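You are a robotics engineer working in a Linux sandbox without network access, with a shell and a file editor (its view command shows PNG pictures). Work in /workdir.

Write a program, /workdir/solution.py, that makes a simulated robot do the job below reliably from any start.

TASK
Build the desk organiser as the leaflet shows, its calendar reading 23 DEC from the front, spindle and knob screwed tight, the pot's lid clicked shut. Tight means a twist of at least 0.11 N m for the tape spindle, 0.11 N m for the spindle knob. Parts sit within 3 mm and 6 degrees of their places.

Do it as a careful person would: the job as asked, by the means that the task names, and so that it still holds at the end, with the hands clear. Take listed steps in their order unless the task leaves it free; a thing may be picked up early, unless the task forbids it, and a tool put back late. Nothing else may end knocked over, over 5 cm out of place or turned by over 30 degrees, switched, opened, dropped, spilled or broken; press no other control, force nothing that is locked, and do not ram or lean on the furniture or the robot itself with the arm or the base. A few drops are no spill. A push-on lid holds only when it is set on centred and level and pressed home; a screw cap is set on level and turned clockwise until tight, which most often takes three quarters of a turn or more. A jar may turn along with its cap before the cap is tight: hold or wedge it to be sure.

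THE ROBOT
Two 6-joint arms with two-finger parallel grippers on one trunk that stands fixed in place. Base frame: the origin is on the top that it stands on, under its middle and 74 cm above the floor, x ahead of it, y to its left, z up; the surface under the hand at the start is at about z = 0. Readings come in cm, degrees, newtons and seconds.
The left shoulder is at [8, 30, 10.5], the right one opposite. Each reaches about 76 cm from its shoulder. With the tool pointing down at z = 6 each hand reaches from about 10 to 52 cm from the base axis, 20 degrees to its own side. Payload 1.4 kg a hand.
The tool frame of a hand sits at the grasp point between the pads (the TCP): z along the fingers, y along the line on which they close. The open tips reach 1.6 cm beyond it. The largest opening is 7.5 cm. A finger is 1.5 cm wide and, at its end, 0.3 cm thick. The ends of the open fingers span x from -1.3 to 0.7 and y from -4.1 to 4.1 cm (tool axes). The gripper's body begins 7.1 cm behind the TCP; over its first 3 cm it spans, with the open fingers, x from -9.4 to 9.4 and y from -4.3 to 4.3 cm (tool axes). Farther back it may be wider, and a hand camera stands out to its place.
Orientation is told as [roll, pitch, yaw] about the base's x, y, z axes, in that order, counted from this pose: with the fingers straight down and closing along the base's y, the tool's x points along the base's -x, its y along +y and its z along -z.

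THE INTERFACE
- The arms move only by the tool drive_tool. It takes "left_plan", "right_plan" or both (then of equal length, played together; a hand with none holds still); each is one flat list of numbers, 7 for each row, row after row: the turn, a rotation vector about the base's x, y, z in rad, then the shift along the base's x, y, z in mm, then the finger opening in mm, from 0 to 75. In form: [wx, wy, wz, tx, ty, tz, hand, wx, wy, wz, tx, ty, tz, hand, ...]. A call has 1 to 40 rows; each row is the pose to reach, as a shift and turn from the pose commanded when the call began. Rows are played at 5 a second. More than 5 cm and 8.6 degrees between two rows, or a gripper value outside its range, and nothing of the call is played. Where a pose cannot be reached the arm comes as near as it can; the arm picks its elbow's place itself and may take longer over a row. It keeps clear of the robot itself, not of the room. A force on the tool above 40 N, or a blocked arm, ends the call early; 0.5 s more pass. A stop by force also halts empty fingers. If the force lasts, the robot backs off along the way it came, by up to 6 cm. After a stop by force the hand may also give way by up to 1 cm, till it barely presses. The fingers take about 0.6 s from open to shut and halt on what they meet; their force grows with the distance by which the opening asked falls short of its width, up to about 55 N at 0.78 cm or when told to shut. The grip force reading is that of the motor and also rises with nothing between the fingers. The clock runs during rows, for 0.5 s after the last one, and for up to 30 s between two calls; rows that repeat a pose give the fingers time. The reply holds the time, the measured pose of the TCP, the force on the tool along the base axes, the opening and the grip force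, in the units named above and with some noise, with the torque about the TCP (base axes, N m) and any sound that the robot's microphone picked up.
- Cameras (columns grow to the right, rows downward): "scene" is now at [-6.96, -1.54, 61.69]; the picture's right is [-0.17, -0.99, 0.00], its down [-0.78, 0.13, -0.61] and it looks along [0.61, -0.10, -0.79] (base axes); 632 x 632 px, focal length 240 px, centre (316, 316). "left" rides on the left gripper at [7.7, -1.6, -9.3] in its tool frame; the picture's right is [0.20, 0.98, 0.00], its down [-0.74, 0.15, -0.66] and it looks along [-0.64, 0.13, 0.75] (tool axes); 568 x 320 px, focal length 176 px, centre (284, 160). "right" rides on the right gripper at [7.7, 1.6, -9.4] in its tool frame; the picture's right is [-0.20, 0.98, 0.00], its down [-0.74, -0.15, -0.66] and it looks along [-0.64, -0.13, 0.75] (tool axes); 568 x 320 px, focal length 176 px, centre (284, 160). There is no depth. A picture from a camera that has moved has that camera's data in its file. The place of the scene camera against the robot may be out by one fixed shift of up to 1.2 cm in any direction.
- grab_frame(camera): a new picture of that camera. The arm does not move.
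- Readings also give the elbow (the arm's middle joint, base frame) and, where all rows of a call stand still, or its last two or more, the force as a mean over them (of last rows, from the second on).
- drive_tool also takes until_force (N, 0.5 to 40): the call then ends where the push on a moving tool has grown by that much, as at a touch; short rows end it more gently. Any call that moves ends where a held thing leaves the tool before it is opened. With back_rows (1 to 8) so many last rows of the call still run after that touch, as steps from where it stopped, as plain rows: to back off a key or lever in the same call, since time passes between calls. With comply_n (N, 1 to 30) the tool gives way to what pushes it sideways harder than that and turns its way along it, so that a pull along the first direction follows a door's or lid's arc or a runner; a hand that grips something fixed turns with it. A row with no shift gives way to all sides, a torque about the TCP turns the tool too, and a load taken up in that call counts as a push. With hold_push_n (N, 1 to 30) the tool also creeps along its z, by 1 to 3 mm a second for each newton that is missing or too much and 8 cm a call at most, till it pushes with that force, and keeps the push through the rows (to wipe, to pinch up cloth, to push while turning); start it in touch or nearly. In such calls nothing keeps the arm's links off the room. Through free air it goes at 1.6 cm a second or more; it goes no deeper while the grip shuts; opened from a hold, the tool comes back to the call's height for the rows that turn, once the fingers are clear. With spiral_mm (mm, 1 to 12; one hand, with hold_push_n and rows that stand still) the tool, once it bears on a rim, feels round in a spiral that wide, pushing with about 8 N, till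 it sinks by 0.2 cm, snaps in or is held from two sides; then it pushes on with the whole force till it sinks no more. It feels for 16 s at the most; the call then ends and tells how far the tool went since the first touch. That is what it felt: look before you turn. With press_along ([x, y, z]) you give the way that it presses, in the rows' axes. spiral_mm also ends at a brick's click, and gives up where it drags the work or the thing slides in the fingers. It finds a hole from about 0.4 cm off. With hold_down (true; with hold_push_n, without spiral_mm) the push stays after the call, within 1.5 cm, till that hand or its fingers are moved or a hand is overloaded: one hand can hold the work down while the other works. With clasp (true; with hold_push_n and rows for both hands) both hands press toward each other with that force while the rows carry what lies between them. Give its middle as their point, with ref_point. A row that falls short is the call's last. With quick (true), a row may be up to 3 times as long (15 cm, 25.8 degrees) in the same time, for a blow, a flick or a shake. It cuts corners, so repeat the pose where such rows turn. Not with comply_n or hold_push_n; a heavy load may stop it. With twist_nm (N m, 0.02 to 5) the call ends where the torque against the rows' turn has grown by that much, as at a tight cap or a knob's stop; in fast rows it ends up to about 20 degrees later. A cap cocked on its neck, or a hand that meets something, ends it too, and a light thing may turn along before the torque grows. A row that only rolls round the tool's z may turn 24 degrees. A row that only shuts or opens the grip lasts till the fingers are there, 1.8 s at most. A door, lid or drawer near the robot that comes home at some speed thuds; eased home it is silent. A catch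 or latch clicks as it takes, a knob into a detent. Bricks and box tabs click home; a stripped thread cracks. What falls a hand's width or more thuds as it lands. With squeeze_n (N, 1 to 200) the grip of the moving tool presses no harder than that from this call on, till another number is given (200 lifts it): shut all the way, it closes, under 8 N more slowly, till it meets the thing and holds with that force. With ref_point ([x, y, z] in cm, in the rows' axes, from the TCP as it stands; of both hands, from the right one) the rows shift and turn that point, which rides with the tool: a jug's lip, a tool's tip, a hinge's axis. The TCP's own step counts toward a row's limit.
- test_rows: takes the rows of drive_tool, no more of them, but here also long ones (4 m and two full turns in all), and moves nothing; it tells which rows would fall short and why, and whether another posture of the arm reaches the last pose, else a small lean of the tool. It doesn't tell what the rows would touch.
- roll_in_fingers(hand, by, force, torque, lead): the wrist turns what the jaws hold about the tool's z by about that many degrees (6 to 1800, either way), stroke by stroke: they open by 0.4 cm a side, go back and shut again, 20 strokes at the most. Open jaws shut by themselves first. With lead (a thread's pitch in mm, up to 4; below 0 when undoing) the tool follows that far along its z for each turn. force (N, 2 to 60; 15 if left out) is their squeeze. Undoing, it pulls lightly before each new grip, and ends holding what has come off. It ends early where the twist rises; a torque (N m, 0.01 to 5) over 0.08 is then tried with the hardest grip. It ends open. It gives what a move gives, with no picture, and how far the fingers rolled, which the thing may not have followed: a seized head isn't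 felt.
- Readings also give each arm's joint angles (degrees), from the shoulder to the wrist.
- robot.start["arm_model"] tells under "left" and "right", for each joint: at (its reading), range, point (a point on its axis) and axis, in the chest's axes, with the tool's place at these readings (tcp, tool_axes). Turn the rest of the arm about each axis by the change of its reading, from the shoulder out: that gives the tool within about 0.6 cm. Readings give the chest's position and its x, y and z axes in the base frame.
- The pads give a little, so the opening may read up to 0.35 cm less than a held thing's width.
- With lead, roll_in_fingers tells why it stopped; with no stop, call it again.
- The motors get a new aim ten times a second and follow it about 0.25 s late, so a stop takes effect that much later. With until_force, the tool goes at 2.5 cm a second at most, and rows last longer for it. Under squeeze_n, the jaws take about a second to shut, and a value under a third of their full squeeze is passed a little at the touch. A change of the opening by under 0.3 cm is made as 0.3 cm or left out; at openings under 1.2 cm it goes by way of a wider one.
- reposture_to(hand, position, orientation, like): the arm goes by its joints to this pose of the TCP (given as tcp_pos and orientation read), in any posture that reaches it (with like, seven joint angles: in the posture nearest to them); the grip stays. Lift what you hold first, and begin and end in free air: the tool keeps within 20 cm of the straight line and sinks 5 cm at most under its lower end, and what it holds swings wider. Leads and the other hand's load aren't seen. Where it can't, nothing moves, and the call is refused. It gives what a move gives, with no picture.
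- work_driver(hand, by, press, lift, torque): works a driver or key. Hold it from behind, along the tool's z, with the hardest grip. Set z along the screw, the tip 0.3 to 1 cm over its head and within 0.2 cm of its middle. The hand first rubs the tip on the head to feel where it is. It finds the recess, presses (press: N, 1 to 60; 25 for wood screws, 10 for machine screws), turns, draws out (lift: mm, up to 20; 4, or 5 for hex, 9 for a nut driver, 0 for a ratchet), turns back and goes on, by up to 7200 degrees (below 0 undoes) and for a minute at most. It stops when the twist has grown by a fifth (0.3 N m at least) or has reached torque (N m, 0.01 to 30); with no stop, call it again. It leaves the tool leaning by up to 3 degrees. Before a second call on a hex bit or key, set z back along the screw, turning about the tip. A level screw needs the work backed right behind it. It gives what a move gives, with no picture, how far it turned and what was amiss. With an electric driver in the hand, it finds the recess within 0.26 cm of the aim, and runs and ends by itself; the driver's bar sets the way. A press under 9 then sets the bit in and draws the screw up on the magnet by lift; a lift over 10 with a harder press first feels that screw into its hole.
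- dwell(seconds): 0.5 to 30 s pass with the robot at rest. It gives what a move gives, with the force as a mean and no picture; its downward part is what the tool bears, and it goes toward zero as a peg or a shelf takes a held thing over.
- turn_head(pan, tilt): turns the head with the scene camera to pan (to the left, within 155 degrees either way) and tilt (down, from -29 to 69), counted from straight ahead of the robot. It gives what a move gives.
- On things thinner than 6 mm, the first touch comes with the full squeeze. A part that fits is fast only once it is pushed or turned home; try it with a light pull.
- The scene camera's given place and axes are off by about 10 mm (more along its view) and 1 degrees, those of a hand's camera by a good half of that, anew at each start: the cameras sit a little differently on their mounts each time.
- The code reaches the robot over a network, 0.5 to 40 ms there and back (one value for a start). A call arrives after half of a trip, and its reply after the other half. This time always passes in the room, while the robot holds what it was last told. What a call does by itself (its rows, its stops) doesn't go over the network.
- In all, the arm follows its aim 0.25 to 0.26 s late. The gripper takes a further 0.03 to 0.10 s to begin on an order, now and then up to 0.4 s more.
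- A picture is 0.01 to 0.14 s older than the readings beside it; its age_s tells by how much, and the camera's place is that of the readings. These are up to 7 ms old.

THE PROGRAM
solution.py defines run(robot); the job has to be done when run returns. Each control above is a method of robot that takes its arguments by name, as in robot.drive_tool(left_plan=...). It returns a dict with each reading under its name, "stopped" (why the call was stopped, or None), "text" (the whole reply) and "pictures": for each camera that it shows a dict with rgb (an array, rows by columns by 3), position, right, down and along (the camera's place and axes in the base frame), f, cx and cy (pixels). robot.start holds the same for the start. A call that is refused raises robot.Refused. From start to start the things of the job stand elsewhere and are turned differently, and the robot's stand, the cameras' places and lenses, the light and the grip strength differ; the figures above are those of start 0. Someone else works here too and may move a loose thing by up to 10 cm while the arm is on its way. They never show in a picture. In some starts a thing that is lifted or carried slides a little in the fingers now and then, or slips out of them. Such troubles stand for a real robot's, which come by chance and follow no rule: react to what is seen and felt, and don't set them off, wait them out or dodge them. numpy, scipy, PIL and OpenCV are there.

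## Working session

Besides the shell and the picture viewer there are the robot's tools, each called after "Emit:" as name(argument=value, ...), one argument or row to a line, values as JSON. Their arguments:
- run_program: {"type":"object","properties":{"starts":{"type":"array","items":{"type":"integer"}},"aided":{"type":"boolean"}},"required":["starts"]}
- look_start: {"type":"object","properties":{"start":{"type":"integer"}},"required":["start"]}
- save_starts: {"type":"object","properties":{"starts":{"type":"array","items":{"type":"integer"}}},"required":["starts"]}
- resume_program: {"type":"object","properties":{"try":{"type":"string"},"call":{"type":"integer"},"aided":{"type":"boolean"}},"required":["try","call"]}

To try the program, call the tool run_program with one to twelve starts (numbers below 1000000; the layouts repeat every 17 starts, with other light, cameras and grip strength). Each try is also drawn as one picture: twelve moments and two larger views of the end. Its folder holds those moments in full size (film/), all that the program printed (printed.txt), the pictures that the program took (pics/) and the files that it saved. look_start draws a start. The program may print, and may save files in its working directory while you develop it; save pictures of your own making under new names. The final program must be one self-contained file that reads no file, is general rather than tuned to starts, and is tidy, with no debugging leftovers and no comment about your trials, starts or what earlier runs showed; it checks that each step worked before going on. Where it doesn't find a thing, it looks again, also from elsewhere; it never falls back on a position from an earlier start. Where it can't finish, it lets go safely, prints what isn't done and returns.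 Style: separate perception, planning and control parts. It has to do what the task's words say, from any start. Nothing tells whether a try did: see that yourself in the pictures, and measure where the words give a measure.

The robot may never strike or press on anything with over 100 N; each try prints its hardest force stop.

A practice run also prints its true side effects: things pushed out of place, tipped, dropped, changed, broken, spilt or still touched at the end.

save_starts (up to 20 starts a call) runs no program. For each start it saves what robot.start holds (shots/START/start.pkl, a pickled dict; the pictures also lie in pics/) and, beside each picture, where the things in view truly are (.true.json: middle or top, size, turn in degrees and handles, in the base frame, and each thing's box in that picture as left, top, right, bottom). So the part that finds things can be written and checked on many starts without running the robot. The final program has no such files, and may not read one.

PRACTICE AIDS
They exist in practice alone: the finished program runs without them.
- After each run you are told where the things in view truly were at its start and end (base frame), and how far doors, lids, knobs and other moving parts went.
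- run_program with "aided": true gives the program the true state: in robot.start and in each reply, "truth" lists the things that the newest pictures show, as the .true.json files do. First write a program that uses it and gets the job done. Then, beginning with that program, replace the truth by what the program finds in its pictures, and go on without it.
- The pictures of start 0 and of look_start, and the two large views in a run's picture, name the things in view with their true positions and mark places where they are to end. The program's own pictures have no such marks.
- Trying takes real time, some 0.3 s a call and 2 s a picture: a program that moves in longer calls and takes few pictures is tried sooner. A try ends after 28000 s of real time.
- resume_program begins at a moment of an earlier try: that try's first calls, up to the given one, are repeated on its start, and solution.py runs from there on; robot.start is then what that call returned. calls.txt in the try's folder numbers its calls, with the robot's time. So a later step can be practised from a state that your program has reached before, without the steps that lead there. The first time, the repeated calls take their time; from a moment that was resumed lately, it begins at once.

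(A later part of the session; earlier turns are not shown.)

```bash
cd /workdir; cat src/25_kit.py src/30_vision.py
```

```text
# ---------------------------------------------------------------------------
# The kit. The base's x runs to the right and its y to the back; a part's origin is its middle.
# ---------------------------------------------------------------------------

BASE_BOTTOM, SLOT_FLOOR, WELL_FLOOR, BASE_TOP = 0.2, 0.75, 1.35, 2.0
STUD, STUD_LENGTH, THREAD_LENGTH, PITCH, SPINDLE_LENGTH = (12.6, -3.6), 1.0, 0.6, 0.1, 5.0
SLOTS = [(-10.5, y) for y in (4.8, 1.6, -1.6, -4.8)]
CUP_WELLS = [(x, 3.8) for x in (-1.5, 4.7, 10.9)]
CUBE_WELLS = [(-2.8, -1.8), (1.2, -1.8)]
BAR_WELL, POT_WELL, POT_HEIGHT = (-0.8, -5.4), (6.6, -3.6), 3.2
RACK_SLOTS = [(x, 6.5) for x in (-8.4, -2.8, 2.8, 8.4)]
RACK_SLOT_FLOOR = 0.4

UPRIGHT, FLAT, LYING, OVERTURNED = np.eye(3), rot_x(90 * DEG), rot_y(90 * DEG), rot_x(180 * DEG)
QUARTER_TURNS = sorted(Rotation.create_group("O").as_matrix().round(), key=lambda turn: -np.trace(turn))
# The outward, rightward and upward directions of a block's faces.
FACES = {"front": (-Y, X, Z), "right": (X, Y, Z), "back": (Y, -X, Z), "left": (-X, -Y, Z),
         "top": (Z, X, Y), "bottom": (-Z, X, -Y)}
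PRINT_GRAIN = 0.1
ROUND = 36


def lettering(text, width, height, ink=1):
    """A print, as brightness over a square of 8 cm."""
    sheet = np.zeros((200, 500), np.uint8)
    cv2.putText(sheet, text, (30, 150), cv2.FONT_HERSHEY_SIMPLEX, 5, 255, 22)
    x, y, columns, rows = cv2.boundingRect(sheet)
    if text == "1":
        columns = 2 * columns - 20
        sheet[y + rows - 18:y + rows, x:x + columns] = 255
    half = round(width / PRINT_GRAIN / 2), round(height / PRINT_GRAIN / 2)
    letters = cv2.resize(sheet[y:y + rows, x:x + columns], (2 * half[0], 2 * half[1]), interpolation=cv2.INTER_AREA)
    return ink * ndimage.gaussian_filter(np.pad(letters / 255, [(40 - half[1],), (40 - half[0],)]), 1.0)


# The pads close along an axis, round one of some points, which lies one of some depths beyond the TCP.
# lean limits the angle between the fingers and the part's own downward direction.
Grip = collections.namedtuple("Grip", "closing width points depths lean")
GENTLE, FIRM = 25, 45
# A part enters its well by one corner: it leans toward one of some directions (the best first) and stops
# short of the wall there, by so many degrees and cm along x and y. The corner can then sink by the depth bite.
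Tipping = collections.namedtuple("Tipping", "directions lean inset bite")
LEVEL = Tipping([(0, 0)], (0, 0), (0, 0), 0.65)


class Kind:
    """One piece of the kit: its shape, how it can lie and be held, and where it belongs on the base.

    rests are the attitudes in which it is put down, falls those in which it may also end up, turns
    those that leave its outline as it is, and prints what tells the turns apart. spins is the
    number of equal ways round its own z. It goes into its seat on the carrier by the length entry,
    and is fastened by "screw", by "click" or not at all; until then it stands higher by the length
    proud. key is the solid and colour to seek, period the turn after which it looks the same, and
    squeeze the force with which it is held. slots are its possible poses in the rack."""

    def __init__(self, name, shape, seat=None, grips=(), rests=(UPRIGHT,), falls=(), turns=(UPRIGHT,), prints=None,
                 spins=1, carrier="base", entry=None, fastening=None, key=None, period=180, squeeze=GENTLE, slots=(),
                 tipping=LEVEL):
        self.name, self.shape, self.grips, self.carrier, self.fastening = name, shape, grips, carrier, fastening
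        self.rests, self.falls, self.turns, self.prints, self.period = rests, falls, turns, prints or {}, period
        self.round, self.squeeze, self.slots, self.tipping = spins == ROUND, squeeze, slots, tipping
        self.proud = THREAD_LENGTH if fastening == "screw" else 0.0
        self.board = "tray" if self.round else "rack"
        self.spins = pose(rotation=rot_z(np.arange(spins) * 2 * math.pi / spins))
        self.key_corners, self.key_colour = key or (shape.corners, shape.colour)
        self.seat = None if seat is None else pose((*seat[0], seat[1] - shape.corners[:, 2].min()))
        self.entry = entry or (seat and BASE_TOP - seat[1])
        self.threaded = bool(seat) and seat[0] == STUD and not fastening


def base_kind():
    marks = [rim_edges(rectangle(9.12, 0.72, at), BASE_TOP, SHADE, SHADE) for at in SLOTS]
    wells = [circle(2.46, at, 48) for at in CUP_WELLS] + [rectangle(3.72, 3.72, at) for at in CUBE_WELLS]
    wells += [rectangle(7.72, 1.72, BAR_WELL), circle(2.26, POT_WELL, 48)]
    marks += [rim_edges(well, BASE_TOP, UNSEEN, SHADE) for well in wells]
    stud = prism(circle(0.3, STUD, 8), BASE_TOP, BASE_TOP + STUD_LENGTH)
    return Kind("base", Shape("wood", [prism(rectangle(32, 14), BASE_BOTTOM, BASE_TOP)], marks, [stud]), period=360)


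def board_kind(name, height, slots=(), extras=()):
    marks = [rim_edges(rectangle(0.72, 9.12, at), height, SHADE, SHADE) for at in slots]
    return Kind(name, Shape("wood", [prism(rectangle(23, 25), 0, height)], marks, extras, step=0.4))


def leaflet_kind():
    def card(low, high, margin):
        return [(s * math.sin(30 * DEG) + back, side * (21 - margin), s * math.cos(30 * DEG))
                for s in (low, high) for side in (1, -1) for back in (0, 0.1)]
    strut = Solid(card(0.2, 20, 1) + [(19, 20, 0), (19, -20, 0)])
    return Kind("leaflet", Shape("white", [Solid(card(0, 30, 0))], plain=[strut], step=0.5),
                key=(np.array(card(0.8, 29, 1.2)), "print"))


def vessel_kind(name, colour, radius, height, at):
    shape = Shape(colour, [prism(circle(radius), -height / 2, height / 2)],
                  [rim_edges(circle(radius - 0.25), height / 2, SHADE, SHADE)])
    heights = (height / 2 - 2.2, height / 2 - 1.0, 1.5 - height / 2) if height > 4 else (0.2,)
    grip = Grip(Y, 2 * radius, [z * Z for z in heights], (0.6, 1.0), 180)
    return Kind(name, shape, (at, WELL_FLOOR), [grip], (UPRIGHT, LYING), turns=(UPRIGHT, OVERTURNED),
                spins=ROUND, tipping=Tipping(circle(1, sides=8), (8, 8), (0.3, 0.3), 0.33))


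def roll_kind(colour, level):
    cores = [rim_edges(circle(1.5), up * 0.75, OUTLINE, OUTLINE, up) for up in (1, -1)]
    shape = Shape(colour, [prism(circle(2.3), -0.75, 0.75)], cores)
    grip = Grip(Y, 4.6, [0 * Z], (1.1, 1.35), 180)
    return Kind(f"{colour} roll", shape, (STUD, BASE_TOP + 1.5 * level), [grip], falls=(LYING,),
                spins=ROUND, entry=SPINDLE_LENGTH - 1.5 * level)


def divider_kind(colour, height, at):
    arc = np.linspace(0, math.pi / 2, 7)
    half = [(4.5, -height / 2)] + [(2.5 + 2 * math.cos(a), height / 2 - 2 + 2 * math.sin(a)) for a in arc]
    shape = Shape(colour, [Solid([(side * x, y, z) for x, z in half for side in (1, -1) for y in (0.3, -0.3)])])
    grip = Grip(Y, 0.6, [(height / 2 - 1.2) * Z + x * X for x in (0, 2.3, -2.3)], (0.2, 0.7), 55)
    slots = [pose((*slot, RACK_SLOT_FLOOR + height / 2), rot_z(-90 * DEG)) for slot in RACK_SLOTS]
    return Kind(f"{colour} divider", shape, (at, SLOT_FLOOR), [grip], (), (FLAT,), spins=2, period=360,
                squeeze=FIRM, slots=slots, tipping=Tipping([(1, 0), (-1, 0)], (6, 0), (0.7, 0), 0.65))


def block_kind(name, colour, size, seat, prints, depths, period, tipping):
    half = np.array(size) / 2
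    turns = [turn for turn in QUARTER_TURNS if np.allclose(abs(turn @ half), half)]
    grips = [Grip(side * axis, width, [0 * Z], depths, 180)
             for axis, width in zip((X, Y, Z), size) for side in (1, -1) if width < WIDEST - 1]
    return Kind(name, Shape(colour, [box(-half, half)]), seat, grips, turns=turns, prints=prints, period=period,
                squeeze=FIRM, tipping=tipping)


def cube_kind(colour, digits, at):
    prints = {face: lettering(digit, 1.75, 2.55) for face, digit in zip(FACES, digits)}
    out = np.sign(at[0])
    tipping = Tipping([(out, 1), (out, -1), (-out, 1), (-out, -1), (out, 0), (0, 1), (0, -1)], (6.5, 6.5), (0.28, 0.28), 0.4)
    return block_kind(f"{colour} cube", colour, (3.6, 3.6, 3.6), (at, WELL_FLOOR + 0.1), prints, (0.8, 1.5, 2.0), 90, tipping)


def bar_kind():
    months = {"front": "DEC", "top": "NOV", "back": "OCT"}
    prints = {face: lettering(month, 3.3, 1.15, -1) for face, month in months.items()}
    tipping = Tipping([(1, -1), (-1, -1), (1, 0), (-1, 0)], (4, 9), (0.5, 0.2), 0.22)
    return block_kind("month bar", "white", (7.6, 1.6, 1.6), (BAR_WELL, WELL_FLOOR), prints, (1.2, 1.7), 180, tipping)


def spindle_kind():
    top = SPINDLE_LENGTH / 2
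    stud = prism(circle(0.3, sides=8), top, top + STUD_LENGTH)
    shape = Shape("wood", [turned_solid((1.3, -top), (1.3, top - 0.2), (1.1, top))], plain=[stud])
    return Kind("spindle", shape, (STUD, BASE_TOP), [Grip(Y, 2.6, [1.0 * Z], (0.3, 1.0), 180)], falls=(LYING,),
                spins=ROUND, entry=STUD_LENGTH, fastening="screw", key=(stud.corners, "metal"), period=360)


def knob_kind():
    shape = Shape("brown", [turned_solid((1.68, -0.75), (1.68, 0.55), (1.4, 0.75))])
    return Kind("knob", shape, (STUD, BASE_TOP + SPINDLE_LENGTH), [Grip(Y, 3.3, [0 * Z], (1.1, 1.35), 30)],
                spins=ROUND, entry=STUD_LENGTH, fastening="screw")


def lid_kind():
    disc = turned_solid((2.2, -0.75), (2.2, -0.47), (2.12, -0.33), (1.97, -0.25))
    handle = turned_solid((0.62, -0.25), (0.8, 1.05), (0.55, 1.25))
    shape = Shape("brown", [disc, handle], plain=[prism(circle(1.9, sides=16), -1.25, -0.75)])
    return Kind("lid", shape, (POT_WELL, WELL_FLOOR + POT_HEIGHT - 0.5), [Grip(Y, 1.6, [0.5 * Z], (1.1, 1.35), 30)],
                spins=ROUND, carrier="pot", entry=0.5, fastening="click")


FIXTURES = [base_kind(), board_kind("tray", 0.8),
            board_kind("rack", 1.6, RACK_SLOTS, [box((-9.8, -9.2, 1.6), (-6.2, -3.8, 2.3))]), leaflet_kind()]
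# The parts, in the order of the leaflet's steps.
PARTS = [
    spindle_kind(),
    roll_kind("pink", 0), roll_kind("green", 1), roll_kind("blue", 2),
    knob_kind(),
    divider_kind("teal", 9.5, SLOTS[0]), divider_kind("orange", 8.0, SLOTS[1]),
    divider_kind("yellow", 6.5, SLOTS[2]), divider_kind("white", 5.0, SLOTS[3]),
    cube_kind("teal", "286701", CUBE_WELLS[0]), cube_kind("orange", "352401", CUBE_WELLS[1]),
    bar_kind(),
    vessel_kind("pot", "white", 2.2, POT_HEIGHT, POT_WELL),
    lid_kind(),
    vessel_kind("teal cup", "teal", 2.4, 9.0, CUP_WELLS[0]),
    vessel_kind("orange cup", "orange", 2.4, 7.5, CUP_WELLS[1]),
    vessel_kind("yellow cup", "yellow", 2.4, 6.0, CUP_WELLS[2]),
]
# ---------------------------------------------------------------------------
# Perception: pictures, and fitting a shape to the edges in a picture
# ---------------------------------------------------------------------------

# Hue and its tolerance, then the ranges of saturation and of brightness (the table is 1).
COLOURS = {
    "teal": (180, 17, 0.33, 1.1, 0.05, 1.4),
    "orange": (23, 10, 0.6, 1.1, 0.2, 1.8),
    "yellow": (47, 10, 0.55, 1.1, 0.15, 1.6),
    "pink": (333, 17, 0.25, 0.8, 0.2, 1.7),
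    "green": (144, 16, 0.33, 1.1, 0.12, 1.2),
    "blue": (234, 15, 0.35, 1.1, 0.12, 1.3),
    "white": (0, 180, -0.1, 0.17, 0.3, 2.0),
    "brown": (10, 16, 0.1, 0.66, 0.08, 0.66),
    "wood": (32, 7, 0.22, 0.64, 0.2, 1.6),
    "metal": (0, 180, -0.1, 0.24, 0.1, 2.0),
    "black": (0, 180, -0.1, 0.4, -0.1, 0.36),
}
# How much a colour round an outline speaks against it. Grey metal is easily confused with the table.
SURROUND = dict.fromkeys(list(COLOURS) + ["print"], 0.8) | {"metal": 1.5}


def ramp(value, width):
    return np.clip(0.5 + value / width, 0, 1)


class View:
    """One picture, balanced so that the table is white. The methods take points in the camera's axes."""

    def __init__(self, camera, picture, white=None):
        self.camera = camera
        self.rgb = picture["rgb"]
        self.focal = picture["f"]
        self.centre = np.array([picture["cx"], picture["cy"]]) - 0.5
        self.white = self.find_white(white)
        self.balanced = (self.rgb / self.white).astype(np.float32)
        self.linear = self.balanced ** 1.5
        self.hsv = cv2.cvtColor(cv2.GaussianBlur(self.balanced, (0, 0), 0.7), cv2.COLOR_RGB2HSV)
        self.matches = {}

    def find_white(self, earlier):
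        pixels = self.rgb[::4, ::4].reshape(-1, 3).astype(float) + 1
        tinted = pixels if earlier is None else pixels / unit(earlier)
        pale = pixels[tinted.min(1) > (0.78 if earlier is None else 0.86) * tinted.max(1)]
        if len(pale) < 200:
            return np.full(3, 190.0) if earlier is None else earlier
        white = np.median(pale[pale.sum(1) >= np.percentile(pale.sum(1), 75)], axis=0)
        return white if earlier is None else unit(unit(white) + 2 * unit(earlier)) * norm(white)

    def match(self, colour):
        """How well each pixel fits a colour, from 0 to 1."""
        if colour == "print" and colour not in self.matches:
            grey = self.balanced.mean(2)
            busy = cv2.GaussianBlur(abs(grey - cv2.medianBlur(grey, 5)) / (grey + 0.3), (0, 0), 2)
            self.matches[colour] = ramp(busy - 0.012, 0.012)
        if colour not in self.matches:
            hue, spread, pale, rich, dark, bright = COLOURS[colour]
            h, s, v = cv2.split(self.hsv)
            fit = ramp(spread + 3 * (spread == 180) - abs(wrap(h - hue, 360)), 6)
            fit *= ramp(s - pale, 0.1) * ramp(rich - s, 0.1) * ramp(v - dark, 0.06) * ramp(bright - v, 0.15)
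            self.matches[colour] = fit.astype(np.float32)
        return self.matches[colour]

    def project(self, points):
        return points[..., :2] / np.maximum(points[..., 2:], 0.5) * self.focal + self.centre

    def shows(self, points, border=3):
        pixel, (rows, columns) = self.project(points), self.rgb.shape[:2]
        return ((points[..., 2] > 1.5) & (pixel.min(-1) > border)
                & (pixel[..., 0] < columns - 1 - border) & (pixel[..., 1] < rows - 1 - border))

    def hull(self, points):
        """The outline of some points, in sixteenths of a pixel."""
        return cv2.convexHull(np.rint(16 * self.project(points)).astype(np.int32))

    def fill(self, colour, corners, covered):
        """How well a colour fills the outline of some corners and is absent round it."""
        hull = self.hull(corners)
        x, y, columns, rows = np.array(cv2.boundingRect(hull)) // 16
        ring = max(2, min(columns, rows) // 6)
        low = np.maximum((x - ring, y - ring), 0)
        window = np.s_[low[1]:max(y + rows + ring + 2, 0), low[0]:max(x + columns + ring + 2, 0)]
        free, match = ~covered[window], self.match(colour)[window]
        if not free.any():
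            return 0.0
        marks = np.zeros(free.shape, np.uint8)
        cv2.polylines(marks, [hull - 16 * low], True, 1, 2 * int(ring), shift=4)
        cv2.fillConvexPoly(marks, hull - 16 * low, 2, shift=4)
        inside, around = match[free & (marks == 2)], match[free & (marks == 1)]
        area = cv2.contourArea(hull) / 256 + 1
        return (inside.sum() / (0.6 * len(inside) + 0.4 * area)
                - SURROUND[colour] * around.sum() / (len(around) + 1) * min(1, len(inside) / area))

    @staticmethod
    def sample(image, pixels):
        return cv2.remap(image, pixels.astype(np.float32), None, cv2.INTER_LINEAR, borderMode=cv2.BORDER_REPLICATE)


def hidden(points, blockers):
    """Which points (camera axes) lie behind the blockers: (solid, its pose, margin)."""
    mask = np.zeros(len(points), bool)
    rays = unit(points)
    for solid, place, margin in blockers:
        centre = apply(place, solid.centre)
        near = ~mask & (norm(centre) ** 2 - (rays @ centre) ** 2 < (solid.radius + margin + 0.3) ** 2)
        if near.any():
            back = inverse(place)
            mask[near] = solid.hides(back[:3, 3], apply(back, points[near]), margin)
    return mask


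class EdgeProbe:
    """The edges of a shape that a camera should see, and the picture's evidence across each."""

    STEP = 0.5
    BLOOM = 0.2

    def __init__(self, view, shape, place, up, blockers):
        rows = shape.edges
        points = apply(place, rows[:, :3])
        tangent, face_a, face_b = (rows[:, i:i + 3] @ place[:3, :3].T for i in (3, 6, 9))
        rays = unit(points)
        facing_a, facing_b = -(rays * face_a).sum(1), -(rays * face_b).sum(1)
        both = np.minimum(facing_a, facing_b) > 0
        kind = np.where(both, rows[:, 13], rows[:, 12])
        keep = (np.maximum(facing_a, facing_b) > 0) & (kind != UNSEEN)
        keep &= ~both | (np.minimum(facing_a, facing_b) > 0.12)
        facing = max(rows[keep, 14].sum(), 1e-6)
        keep &= view.shows(points)
        keep[keep] = ~hidden(points[keep], blockers + [(s, place, -0.03) for s in shape.solids])
        self.share = rows[keep, 14].sum() / facing

        rise = (face_a - face_b) @ up
        outward = np.where(both[:, None], (face_b - face_a) * np.where(rise < 0, -1, 1)[:, None], face_a + face_b)
        plane = np.cross(tangent, rays)
        plane *= np.sign((plane * outward).sum(1))[:, None]
        spacing = rows[:, 14] * np.linalg.norm(plane, axis=1) * view.focal / np.maximum(points[:, 2], 1)
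        keep &= np.diff(np.floor(np.cumsum(np.minimum(spacing, 1) * keep)), prepend=0) > 0

        self.view, self.shape = view, shape
        self.local = rows[keep, :3]
        self.normal = unit(plane[keep, :2])
        self.outline = kind[keep] == OUTLINE
        self.either_way = (both & (abs(rise) < 0.5))[keep]
        self.length = np.clip(spacing[keep], 1, 3)
        across = ((view.project(points[keep]) - view.project(place[:3, 3])) * self.normal).sum(1)
        self.line = np.unique(np.rint(np.arctan2(*self.normal.T) / (20 * DEG)) + 20 * np.rint(across / 5), return_inverse=True)[1]

    def slopes(self, place):
        """How each edge moves across itself, in pixels, as the shape is nudged."""
        points = apply(place, self.local)
        depth = points[:, 2:]
        pull = np.c_[self.normal / depth, -(self.normal * points[:, :2]).sum(1, keepdims=True) / depth ** 2]
        pull = pull @ place[:3, :3] * self.view.focal
        return np.c_[pull, np.cross(self.local, pull)]

    def read(self, place, reach):
        """Offsets across the edges, and for each the edge strength, its likeness and its sign."""
        view = self.view
        offsets = np.arange(-reach - 2, reach + 2.01, self.STEP)
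        line = view.project(apply(place, self.local))[:, None] + offsets[:, None] * self.normal[:, None]
        along = (self.normal[:, ::-1] * [1, -1])[:, None]
        colour = sum(view.sample(view.linear, line + k * along) for k in (-1, 0, 1)) / 3
        match = view.sample(view.match(self.shape.colour), line)
        change = colour[:, 5:-3] - colour[:, 3:-5]
        level = (colour[:, 6:-2] + colour[:, 2:-6]).mean(2) + 0.12
        darkening = -change.mean(2)
        shade = np.where(self.either_way[:, None], abs(darkening), np.maximum(darkening, -0.5 * darkening))
        strength = np.where(self.outline[:, None], np.sqrt((change ** 2).mean(2)), shade)
        inside, outside = match[:, :-8], match[:, 8:]
        likeness = np.where(self.outline[:, None], (0.2 + 0.8 * inside) * (1 - 0.4 * outside),
                            0.2 + 0.8 * np.maximum(inside, outside))
        return offsets[4:-4], strength, np.tanh(strength / level / 0.06) * likeness, np.tanh(4 * darkening / level)

    def nearest(self, place, spread):
        """The best edge near each sample: its offset and how convincing it is."""
        offsets, strength, likeness, darkening = self.read(place, math.ceil(2 * spread + 1))
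        left, middle, right = strength[:, :-2], strength[:, 1:-1], strength[:, 2:]
        merit = ((middle > left) & (middle >= right)) * likeness[:, 1:-1]
        rank = merit * np.sqrt(middle) * np.exp(-0.5 * (offsets[1:-1] / spread) ** 2)
        at = np.arange(len(merit)), rank.argmax(1)
        curve = np.minimum(left[at] - 2 * middle[at] + right[at], -1e-9)
        fine = np.clip(0.5 * (left[at] - right[at]) / curve, -0.5, 0.5) * self.STEP
        return offsets[1:-1][at[1]] + fine - self.BLOOM * darkening[:, 1:-1][at], merit[at]

    def best_step(self, place, covariance, random):
        """A coarse search among the nudges that the covariance allows."""
        slopes = self.slopes(place)
        spread = np.sqrt(((slopes @ covariance) * slopes).sum(1))
        offsets, _, likeness, _ = self.read(place, int(np.clip(3 * np.median(spread), 4, 40)))
        few = np.unique(np.linspace(0, len(slopes) - 1, 250).astype(int))
        slopes, likeness = slopes[few], np.pad(likeness[few], ((0, 0), (1, 1)))
        weights = np.linalg.inv(covariance + 1e-12 * np.eye(6))
        mean, scatter = np.zeros(6), covariance * 1.5
        for count in (2500, 800, 500, 400, 300, 300):
            blur = max(0.25 * math.sqrt(np.median(((slopes @ scatter) * slopes).sum(1))), 0.5) / self.STEP
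            field = ndimage.gaussian_filter1d(likeness, blur, axis=1, mode="constant")
            field[:, [0, -1]] = 0
            steps = mean + random.standard_normal((count, 6)) @ np.linalg.cholesky(scatter + 1e-12 * np.eye(6)).T
            columns = np.rint((steps @ slopes.T - offsets[0]) / self.STEP).astype(int) + 1
            score = field[np.arange(len(few)), np.clip(columns, 0, field.shape[1] - 1)] @ self.length[few]
            score *= np.exp(-0.004 * ((steps @ weights) * steps).sum(1))
            best = steps[np.argsort(-score)[:30]]
            mean, scatter = best.mean(0), 1.2 * np.cov(best.T) + 0.08 * scatter
        return mean


class Fit:
    """A shape fitted to one picture, starting from an expected pose and its covariance."""

    # The error, in pixels, that all the samples along one line have in common.
    LINE_ERROR = 0.25

    def __init__(self, view, shape, expected, covariance, up, blockers):
        self.place, self.step = expected, np.zeros(6)
        self.information, self.wish = np.zeros((6, 6)), np.zeros(6)
        self.quality = self.length = self.share = self.surprise = 0.0
        random = np.random.default_rng(0)
        for share in (1, 0.1, 0.01):
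            probe = EdgeProbe(view, shape, self.place, up, blockers)
            if probe.length.sum() < 15:
                return
            slopes = probe.slopes(self.place)
            if np.median(((slopes @ covariance) * slopes).sum(1)) * share < 1:
                break
            self.step = self.step + probe.best_step(self.place, covariance * share, random)
            self.place = nudged(expected, self.step)
        for spread in (2.5, 1.5, 1.0, 1.0):
            if spread > 1:
                probe = EdgeProbe(view, shape, self.place, up, blockers)
            if probe.length.sum() < 15:
                return
            self.refine(probe, spread, expected, covariance)
        self.probe = probe

    def refine(self, probe, spread, expected, covariance):
        offset, merit = probe.nearest(self.place, spread)
        slopes = probe.slopes(self.place)
        offset = offset + slopes @ self.step
        slopes = np.c_[slopes, probe.outline]
        swell = 0.0
        for _ in range(3):
            self.misses = offset - slopes @ np.r_[self.step, swell]
            weight = merit * probe.length / (1 + (self.misses / (0.5 * spread)) ** 2) ** 2
            weight /= 1 + self.LINE_ERROR ** 2 * np.bincount(probe.line, weight)[probe.line]
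            normal, right = slopes.T @ (slopes * weight[:, None]), slopes.T @ (weight * offset)
            stiffness = normal[6, 6] + 1 / 0.15 ** 2
            self.information = normal[:6, :6] - np.outer(normal[6, :6], normal[6, :6]) / stiffness
            self.wish = right[:6] - normal[6, :6] * right[6] / stiffness
            pull = np.linalg.solve(np.eye(6) + self.information @ covariance, self.wish)
            self.step = covariance @ pull
            self.surprise = float(self.step @ pull)
            swell = (right[6] - normal[6, :6] @ self.step) / stiffness
        self.place = nudged(expected, self.step)
        self.agrees = (abs(self.misses) < 0.8) & (merit > 0.12)
        self.length, self.share = float(probe.length.sum()), probe.share
        self.quality = float(probe.length @ self.agrees) / self.length
```

```bash
cd /workdir; cat src/35_belief.py; sed -n 1,250p src/40_world.py
```

```text
# ---------------------------------------------------------------------------
# Perception: one Kalman filter over the arms' errors, the cameras and the things
# ---------------------------------------------------------------------------


def doubt(level, height, tilt, spin, place=None):
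    """A pose covariance from spreads in cm and degrees; with a place, in that pose's own axes."""
    covariance = np.diag([level, level, height, tilt * DEG, tilt * DEG, spin * DEG]) ** 2
    if place is None:
        return covariance
    turn = np.kron(np.eye(2), place[:3, :3])
    return turn.T @ covariance @ turn


class Belief:
    """The joint covariance of all estimates."""

    def __init__(self):
        self.covariance = np.zeros((0, 0))
        self.members = []

    def enrol(self, member, covariance):
        size = len(self.covariance)
        at = slice(size, size + len(covariance))
        self.covariance = np.pad(self.covariance, (0, len(covariance)))
        self.covariance[at, at] = covariance
        self.members.append(member)
        return at

    def blank(self):
        return np.zeros((6, len(self.covariance)))

    def spread(self, slopes):
        return slopes @ self.covariance @ slopes.T

    def fade(self, at, keep, covariance):
        """Keeps a share of what is known about one estimate, and adds new doubt."""
        self.covariance[at] *= np.reshape(keep, (-1, 1))
        self.covariance[:, at] *= keep
        self.covariance[at, at] += covariance

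    def redefine(self, at, slopes):
        rows = slopes @ self.covariance
        self.covariance[at], self.covariance[:, at] = rows, rows.T
        self.covariance[at, at] = rows @ slopes.T

    def absorb(self, slopes, information, wish):
        """Takes in a measurement of a pose, given in information form, and carries the
        covariance over to the corrected axes of each frame."""
        cross = self.covariance @ slopes.T
        gain = cross @ np.linalg.inv(np.eye(6) + information @ slopes @ cross)
        step, carry = gain @ wish, np.eye(len(gain))
        for member in self.members:
            member.correct(step[member.at])
            if isinstance(member, Frame):
                carry[member.at, member.at] = adjoint(inverse(nudged(np.eye(4), step[member.at])))
        covariance = carry @ (self.covariance - gain @ information @ cross.T) @ carry.T
        self.covariance = (covariance + covariance.T) / 2


class Frame:
    """An estimated pose, given in the axes of a parent frame or of the table."""

    def __init__(self, belief, local, covariance, parent=None):
        self.belief, self.local, self.parent = belief, local, parent
        self.at = belief.enrol(self, covariance)

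    @property
    def pose(self):
        return self.local if self.parent is None else self.parent.pose @ self.local

    def correct(self, step):
        self.local = nudged(self.local, step)

    def slopes(self):
        slopes = self.belief.blank() if self.parent is None else adjoint(inverse(self.local)) @ self.parent.slopes()
        slopes[:, self.at] += np.eye(6)
        return slopes

    def attach(self, parent):
        """From now on the frame moves with another parent."""
        local, slopes = (self.pose, self.slopes()) if parent is None else relation(parent, self)
        self.belief.redefine(self.at, slopes)
        self.local, self.parent = local, parent

    def loosen(self, covariance):
        self.belief.fade(self.at, 1.0, covariance)

    def restart(self, local, covariance, parent=None):
        self.local, self.parent = local, parent
        self.belief.fade(self.at, 0.0, covariance)


def relation(observer, frame):
    """The pose of a frame in an observer's axes, and its slopes."""
    local = inverse(observer.pose) @ frame.pose
    return local, frame.slopes() - adjoint(inverse(local)) @ observer.slopes()


def trailing(start, aims, play):
    """The course of something that follows some aims with play to either side."""
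    return np.array(list(itertools.accumulate(aims, lambda at, aim: min(max(at, aim - play), aim + play), initial=start)))


class Hand:
    """Where the fingers truly are: the motors' readings, plus the joints' offsets, their sag
    under gravity and their slack, on a foot that may stand a little askew. Each motor trails its
    command by friction, and the turret, which no weight preloads, trails its motor by backlash."""

    FRICTION = np.array([0.15, 0.24, 0.2, 0.16, 0.22, 0.22]) * DEG
    BACKLASH = np.array([0.1, 0.0, 0.0, 0.0, 0.0, 0.0]) * DEG
    OFFSET = np.array([1.0, 1.0, 1.0, 2.5, 2.5, 2.5]) * DEG
    SAG = np.array([0.0, 0.05, 0.03, 0.7, 1.0, 0.2]) * DEG
    SAG_DOUBT = np.array([0.03, 0.05, 0.05, 0.5, 0.6, 0.4]) * DEG
    SLACK = np.array([0.1, 0.05, 0.06, 0.1, 0.1, 0.1]) * DEG
    FOOT = np.array([0.7, 0.7, 0.4, 0.7 * DEG, 0.7 * DEG, 0.3 * DEG])
    MASSES = np.array([1.5, 1.0, 0.4, 0.4, 0.7])

    def __init__(self, belief, chain, reading):
        self.belief, self.chain = belief, chain
        self.errors = np.r_[np.zeros(6), self.SAG, np.zeros(12)]
        self.at = belief.enrol(self, np.diag(np.r_[self.OFFSET, self.SAG_DOUBT, self.SLACK, self.FOOT]) ** 2)
        self.slack = slice(self.at.start + 12, self.at.start + 18)
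        self.opening, self.finger_fits = WIDEST, 0
        self.joints = self.reading = chain.solve(reading)
        self.follow(reading)

    def load(self, joints):
        """The torque of the arm's weight on each joint, in N m."""
        points, axes, tool = self.chain.frames(joints)
        ends = np.stack([points[..., 4, :], tool[..., :3, :] @ (-3.5, 0, -8, 1)], -2)
        centres = np.concatenate([(points[..., 1:4, :] + points[..., 2:5, :]) / 2, ends], -2)
        carried = np.triu(np.ones((6, 5)), -1) * self.MASSES
        levers = carried @ centres - carried.sum(1, keepdims=True) * points
        return (np.cross(levers, -0.098 * Z) * axes).sum(-1)

    def bend(self, load):
        return self.errors[:6] + self.errors[6:12] * load + self.errors[12:18]

    def follow(self, tool, commands=()):
        """Takes in a reading of the tool's pose; the farther a joint went, the less is known of its slack."""
        reading = self.chain.solve(tool)
        motor = trailing(self.reading[0], [joints[0] for joints in commands], self.FRICTION[0])
        motor += np.linspace(0, reading[0] - motor[-1], len(motor))
        joints = np.r_[trailing(self.joints[0], np.r_[motor, reading[0]], self.BACKLASH[0])[-1], reading[1:]]
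        keep = np.exp(-0.03 - (abs(joints - self.joints) + 0.1 * abs(joints - self.joints).max()) / DEG)
        self.errors[12:18] *= keep
        self.belief.fade(self.slack, keep, np.diag(self.SLACK ** 2 * (1 - keep ** 2)))
        self.reading, self.joints = reading, joints
        self.torques = self.load(joints) + (joints - reading) / self.BACKLASH[0]
        self.correct(0.0)

    def strain(self):
        """A push on the tool bends the arm by an amount that is not known."""
        self.belief.fade(self.slack, 1.0, np.diag((self.SLACK + np.array([0.1, 0.1, 0.1, 0.3, 0.3, 0.2]) * DEG) ** 2))

    def correct(self, step):
        self.errors = self.errors + step
        self.chain.allow_for(self.errors[:6])
        foot = pose(self.chain.foot)
        self.stand = nudged(foot, self.errors[18:]) @ inverse(foot)
        points, axes, tool = self.chain.frames(self.joints + self.bend(self.torques))
        self.points, self.axes = apply(self.stand, points), axes @ self.stand[:3, :3].T
        self.pose = self.stand @ tool

    def slopes(self):
        turn = self.pose[:3, :3]
        joints = np.c_[np.cross(self.axes, self.pose[:3, 3] - self.points) @ turn, self.axes @ turn].T
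        foot = adjoint(inverse(self.pose) @ self.stand @ pose(self.chain.foot))
        slopes = self.belief.blank()
        slopes[:, self.at] = np.c_[joints, joints * self.torques, joints, foot]
        return slopes

    def joints_for(self, tool):
        """The readings at which the fingers truly have this pose."""
        joints = self.chain.solve(inverse(self.stand) @ tool)
        return joints - self.bend(self.load(joints - self.errors[:6]))

    def joints_near(self, tools, leeway):
        """The readings for some poses; at the end of the reach the fingers lean outward, by leeway at most."""
        leans = np.linspace(0, leeway, 25)[:, None]
        heading = rot_z(np.arctan2(*(tools[:, :2, 3] - self.chain.foot[:2]).T[::-1]))
        joints = self.joints_for(pose(tools[:, :3, 3], heading @ rot_y(-leans) @ heading.swapaxes(1, 2) @ tools[:, :3, :3]))
        lack = abs(joints - joints.clip(self.chain.low, self.chain.high)).sum(-1)
        return joints[(lack + 0.3 * leans).argmin(0), np.arange(len(tools))]

    def frames_at(self, joints):
        """Where the joints and the fingers truly are at these readings."""
        points, _, tool = self.chain.frames(joints + self.bend(self.load(joints)))
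        return apply(self.stand, points), self.stand @ tool
# ---------------------------------------------------------------------------
# Perception: finding the things and keeping track of them
# ---------------------------------------------------------------------------

SIDES = ("left", "right")
WORK_AREA = ((8, 58), (-72, 46))
LINKS = [prism(circle(5.0, sides=8), -4, length + 4) for length in (10.7, 26.4, 25.2, 7.4)]
POST = prism(circle(6.5, sides=8), 0, 70)
# A part is in its seat when it is this near to it.
SEAT_PLAY = 0.25


def tool_reading(reply, side):
    turn = Rotation.from_euler("xyz", reply[f"{side}_orientation"], degrees=True).as_matrix()
    return pose(reply[f"{side}_tcp_pos"], turn @ TOOL_DOWN)


def camera_reading(picture):
    left, _, right = np.linalg.svd(np.c_[picture["right"], picture["down"], picture["along"]])
    return pose(picture["position"], left @ right)


def grid_points(xs, ys, step):
    return np.mgrid[xs[0]:xs[1]:step, ys[0]:ys[1]:step].reshape(2, -1).T


def seat_pose(world, part):
    seat, carrier = world.base.pose @ part.kind.seat, world.things[part.kind.carrier]
    if carrier is not world.base:
        seat = shifted(seat, (carrier.pose - seat_pose(world, carrier))[:3, 3] * [1, 1, 0])
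    return seat


def seat_error(world, part):
    """The shift and the angle by which a part is off its seat."""
    local = inverse(seat_pose(world, part)) @ part.pose
    turns = Rotation.from_matrix((local @ part.kind.spins)[:, :3, :3]).magnitude()
    return local[:3, 3], angle_between(local[:3, 2], Z) if part.kind.round else turns.min()


def openness(rim, inside, upward):
    """1 for a vessel's mouth, whose inside is much darker than its rim, and -1 for its bottom.
    A bottom that faces sideways is in the shade, and somewhat dark as well."""
    return np.clip((np.log(rim).mean() - np.log(inside).mean() - 0.45 + 0.3 * upward) / 0.25, -1, 1)


class Thing(Frame):
    """A piece of the kit in the world. It has a pose only while it is known."""

    def __init__(self, belief, kind):
        super().__init__(belief, np.eye(4), np.zeros((6, 6)))
        self.kind, self.name, self.shape = kind, kind.name, kind.shape
        self.fixture = kind.seat is None
        self.placed = self.sure = self.strayed = self.seated = self.fastened = False
        self.held_width, self.origin = 0.0, None
        self.last_seen, self.searched = None, 0.0
        self.misses, self.seen, self.failures = 0, -1, []
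        self.turn, self.votes = 0, np.zeros(len(kind.turns))

    @property
    def known(self):
        return self.placed and (not self.seated or self.parent.known)

    @property
    def holder(self):
        return self.parent if isinstance(self.parent, Hand) else None

    @property
    def done(self):
        return self.seated and self.sure and (self.fastened or not self.kind.fastening)

    def found(self, place, covariance, parent):
        self.restart(place, covariance, parent)
        self.placed, self.sure, self.seated, self.misses = True, False, False, 0
        self.turn, self.votes = 0, -0.2 * np.array([turn[2, 2] < 0.5 for turn in self.kind.turns])

    def detach(self):
        self.attach(None)
        self.sure = self.seated = False

    def lose(self):
        self.detach()
        self.placed = False

    def unsettle(self):
        """The thing may have been disturbed."""
        self.detach()
        self.loosen(doubt(0.2, 0.2, 3, 0 if self.kind.round else 3))
        self.votes = np.maximum(self.votes, self.votes.max() - 1.5)

    def dropped(self):
        self.lose()
        self.strayed, self.last_seen = True, self.pose[:3, 3]

    def doubted(self):
        """Several looks have not settled the matter: any attitude may be the true one."""
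        self.strayed = True
        if self.known and not self.sure:
            self.lose()

    def play(self, grasp, slide, across, cant, swing):
        """The covariance of the part between the pads, from spreads in cm and degrees."""
        slopes = adjoint(grasp) * [slide, across, slide, cant * DEG, swing * DEG, cant * DEG]
        slopes[5] *= not self.kind.round
        return slopes @ slopes.T

    def placed_solids(self):
        place = self.pose
        return [(solid, place) for solid in self.shape.solids]

    @property
    def legible(self):
        """Whether it is settled which way round the thing lies."""
        return len(self.votes) == 1 or np.diff(np.sort(self.votes))[-1] > 0.6

    def face_samples(self):
        """Each telling face's normal and points on it: rings on a vessel's end, a grid on a block."""
        half = self.shape.size / 2
        for normal, right, up in FACES.values():
            if not self.kind.round:
                width, height = abs(right) @ half - 0.1, abs(up) @ half - 0.1
                yield normal, normal * half + grid_points((-width, width), (-height, height), 0.15) @ [right, up]
            elif normal @ Z:
                yield normal, normal * half + np.vstack([circle(half[0] - inset) for inset in (0.12, 0.9, 1.4, 1.9)]) @ [right, up]

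    def read_faces(self, view, place, blockers):
        """Lets each face in view vote on which way round the thing lies."""
        kind = self.kind
        first = place @ pose(rotation=kind.turns[self.turn].T)
        for normal, local in self.face_samples():
            points = apply(first, local)
            sharpness = -unit(points.mean(0)) @ first[:3, :3] @ normal * view.focal / points[:, 2].mean()
            if sharpness < 2 or not view.shows(points).all():
                continue
            clear = ~hidden(points, blockers)
            if clear.mean() < 0.8:
                continue
            seen = view.sample(view.balanced, view.project(points[None]))[0] + 0.05
            if kind.round:
                rings = seen.max(1).reshape(4, -1)
                mouth = openness(rings[0], rings[1:], abs(self.pose[2, 2]))
                votes = [0.75 * mouth * (normal @ turn)[2] for turn in kind.turns]
            else:
                grey = seen[clear].min(1) / seen[clear].min(1).mean()
                votes = [self.likeness(grey, local[clear] @ turn, normal @ turn) for turn in kind.turns]
            self.votes += min(1, (sharpness / 4.5) ** 2) * np.array(votes)
        best = int(self.votes.argmax())
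        if best != self.turn:
            change = kind.turns[self.turn].T @ kind.turns[best]
            slopes = self.belief.blank()
            slopes[:, self.at] = np.kron(np.eye(2), change.T)
            self.belief.redefine(self.at, slopes)
            self.local, self.turn = self.local @ pose(rotation=change), best

    def likeness(self, seen, local, normal):
        name, (_, right, up) = max(FACES.items(), key=lambda face: face[1][0] @ normal)
        if name not in self.kind.prints:
            return 0.8 * math.exp(-(seen.std() / 0.2) ** 2)
        at = 39.5 + np.array([-local @ up, local @ right]) / PRINT_GRAIN
        expected = ndimage.map_coordinates(self.kind.prints[name], at, order=1)
        trend, both = np.c_[local @ up, local @ right, np.ones(len(local))], np.c_[seen, expected]
        seen, expected = (both - trend @ np.linalg.lstsq(trend, both)[0]).T
        return -math.log(1.02 - max(0.0, seen @ expected / (norm(expected) * norm(seen) + 1e-9)) ** 2)


class World:
    """What is known of the hands, the cameras and the things on the table."""

    def __init__(self, start):
        self.belief = Belief()
        self.hands, self.mounts, self.cameras, self.whites = {}, {}, {}, {}
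        for side in SIDES:
            reading = tool_reading(start, side)
            self.hands[side] = Hand(self.belief, Chain(start["arm_model"][side]["point"][0]), reading)
            self.mounts[side] = inverse(reading) @ camera_reading(start["pictures"][side])
            self.cameras[side] = Frame(self.belief, self.mounts[side], doubt(0.6, 0.6, 0.5, 0.5), self.hands[side])
        self.cameras["scene"] = Frame(self.belief, camera_reading(start["pictures"]["scene"]), doubt(1.0, 1.4, 1, 1))
        self.things = {kind.name: Thing(self.belief, kind) for kind in FIXTURES + PARTS}
        self.base = self.things["base"]
        self.ground = np.insert(grid_points(*WORK_AREA, 3.0), 2, 2.5, axis=1)
        self.looks = 0

    def read(self, reply, moved, commands):
        for side, hand in self.hands.items():
            hand.follow(tool_reading(reply, side), commands if side == moved else ())
            hand.opening = reply[f"{side}_opening"]

    def grasped(self, part, hand, grasp):
        """The pads have centred the part between them, and it now moves with the hand."""
        part.origin = part.pose
        grasp = nudged(grasp, difference(part.pose @ grasp, hand.pose) * [1, 0, 1, 0, 1, 0])
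        part.restart(inverse(grasp), part.play(grasp, 0.08, 0.03, 0.7, 1.5), hand)
        part.seated, part.fastened, part.held_width = False, False, hand.opening

    def load_of(self, hand):
        return next((thing for thing in self.things.values() if thing.parent is hand), None)

    def lodge(self, part):
        """The part is in its seat, which holds it in place; a screw can be anywhere along its thread."""
        kind, seat = part.kind, seat_pose(self, part)
        local = inverse(seat) @ part.pose
        yaw = yaw_of(local) - (0 if kind.round else wrap(yaw_of(local), 2 * math.pi / len(kind.spins)))
        place = seat @ pose(local[2, 3] * (kind.proud > 0) * Z, rot_z(yaw))
        covariance = doubt(0.1 if kind.threaded else 0.04, 0.06, 0.5, 0 if kind.round else 0.7)
        part.restart(inverse(self.base.pose) @ place, covariance, self.base)
        part.seated = True

    def review(self, part):
        """Notes whether the part sits in its seat."""
        if not part.holder:
            shift, angle = seat_error(self, part)
            part.fastened &= shift[2] < SEAT_PLAY
            if max(norm(shift[:2]), shift[2] - part.kind.proud) > SEAT_PLAY or angle > 5 * DEG:
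                if part.seated:
                    part.unsettle()
            elif not part.seated:
                self.lodge(part)

    def known(self):
        return [thing for thing in self.things.values() if thing.known]

    def missing(self):
        return [thing for thing in self.things.values() if not thing.placed]

    def arm_solids(self, side):
        hand = self.hands[side]
        links = [(link, pose(start, rot_between(Z, end - start)))
                 for link, start, end in zip(LINKS, hand.points, hand.points[1:])]
        return links + [(solid, hand.pose @ place) for solid, place in gripper_solids(hand.opening)]

    def floor(self, points):
        """The height of the table or board under each of some points."""
        heights = np.zeros(len(points))
        for thing in self.known():
            if thing.fixture and thing.name != "leaflet":
                local = apply(inverse(thing.pose), np.c_[points[:, :2], heights * 0])
                for solid in thing.shape.solids:
                    inside = (abs(local - solid.centre) < np.ptp(solid.corners, axis=0) / 2)[:, :2].all(1)
                    heights[inside] = np.maximum(heights[inside], solid.corners[:, 2].max())
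        return heights

    def at_rest(self, thing, place):
        """The pose, covariance and parent to begin with for a thing that may be at a place.
        A slot of the rack holds it closely; across a board's edge it may lean."""
        if thing.fixture:
            return place, doubt(1.2, 0.01, 0.5 if thing.name == "leaflet" else 0.02, 4, place), None
        for slot in thing.kind.slots:
            if norm(difference(self.things["rack"].pose @ slot, place)) < 0.3:
                return slot, doubt(0.04, 0.02, 0.3, 0.4), self.things["rack"]
        corners = apply(place, thing.shape.corners)
```

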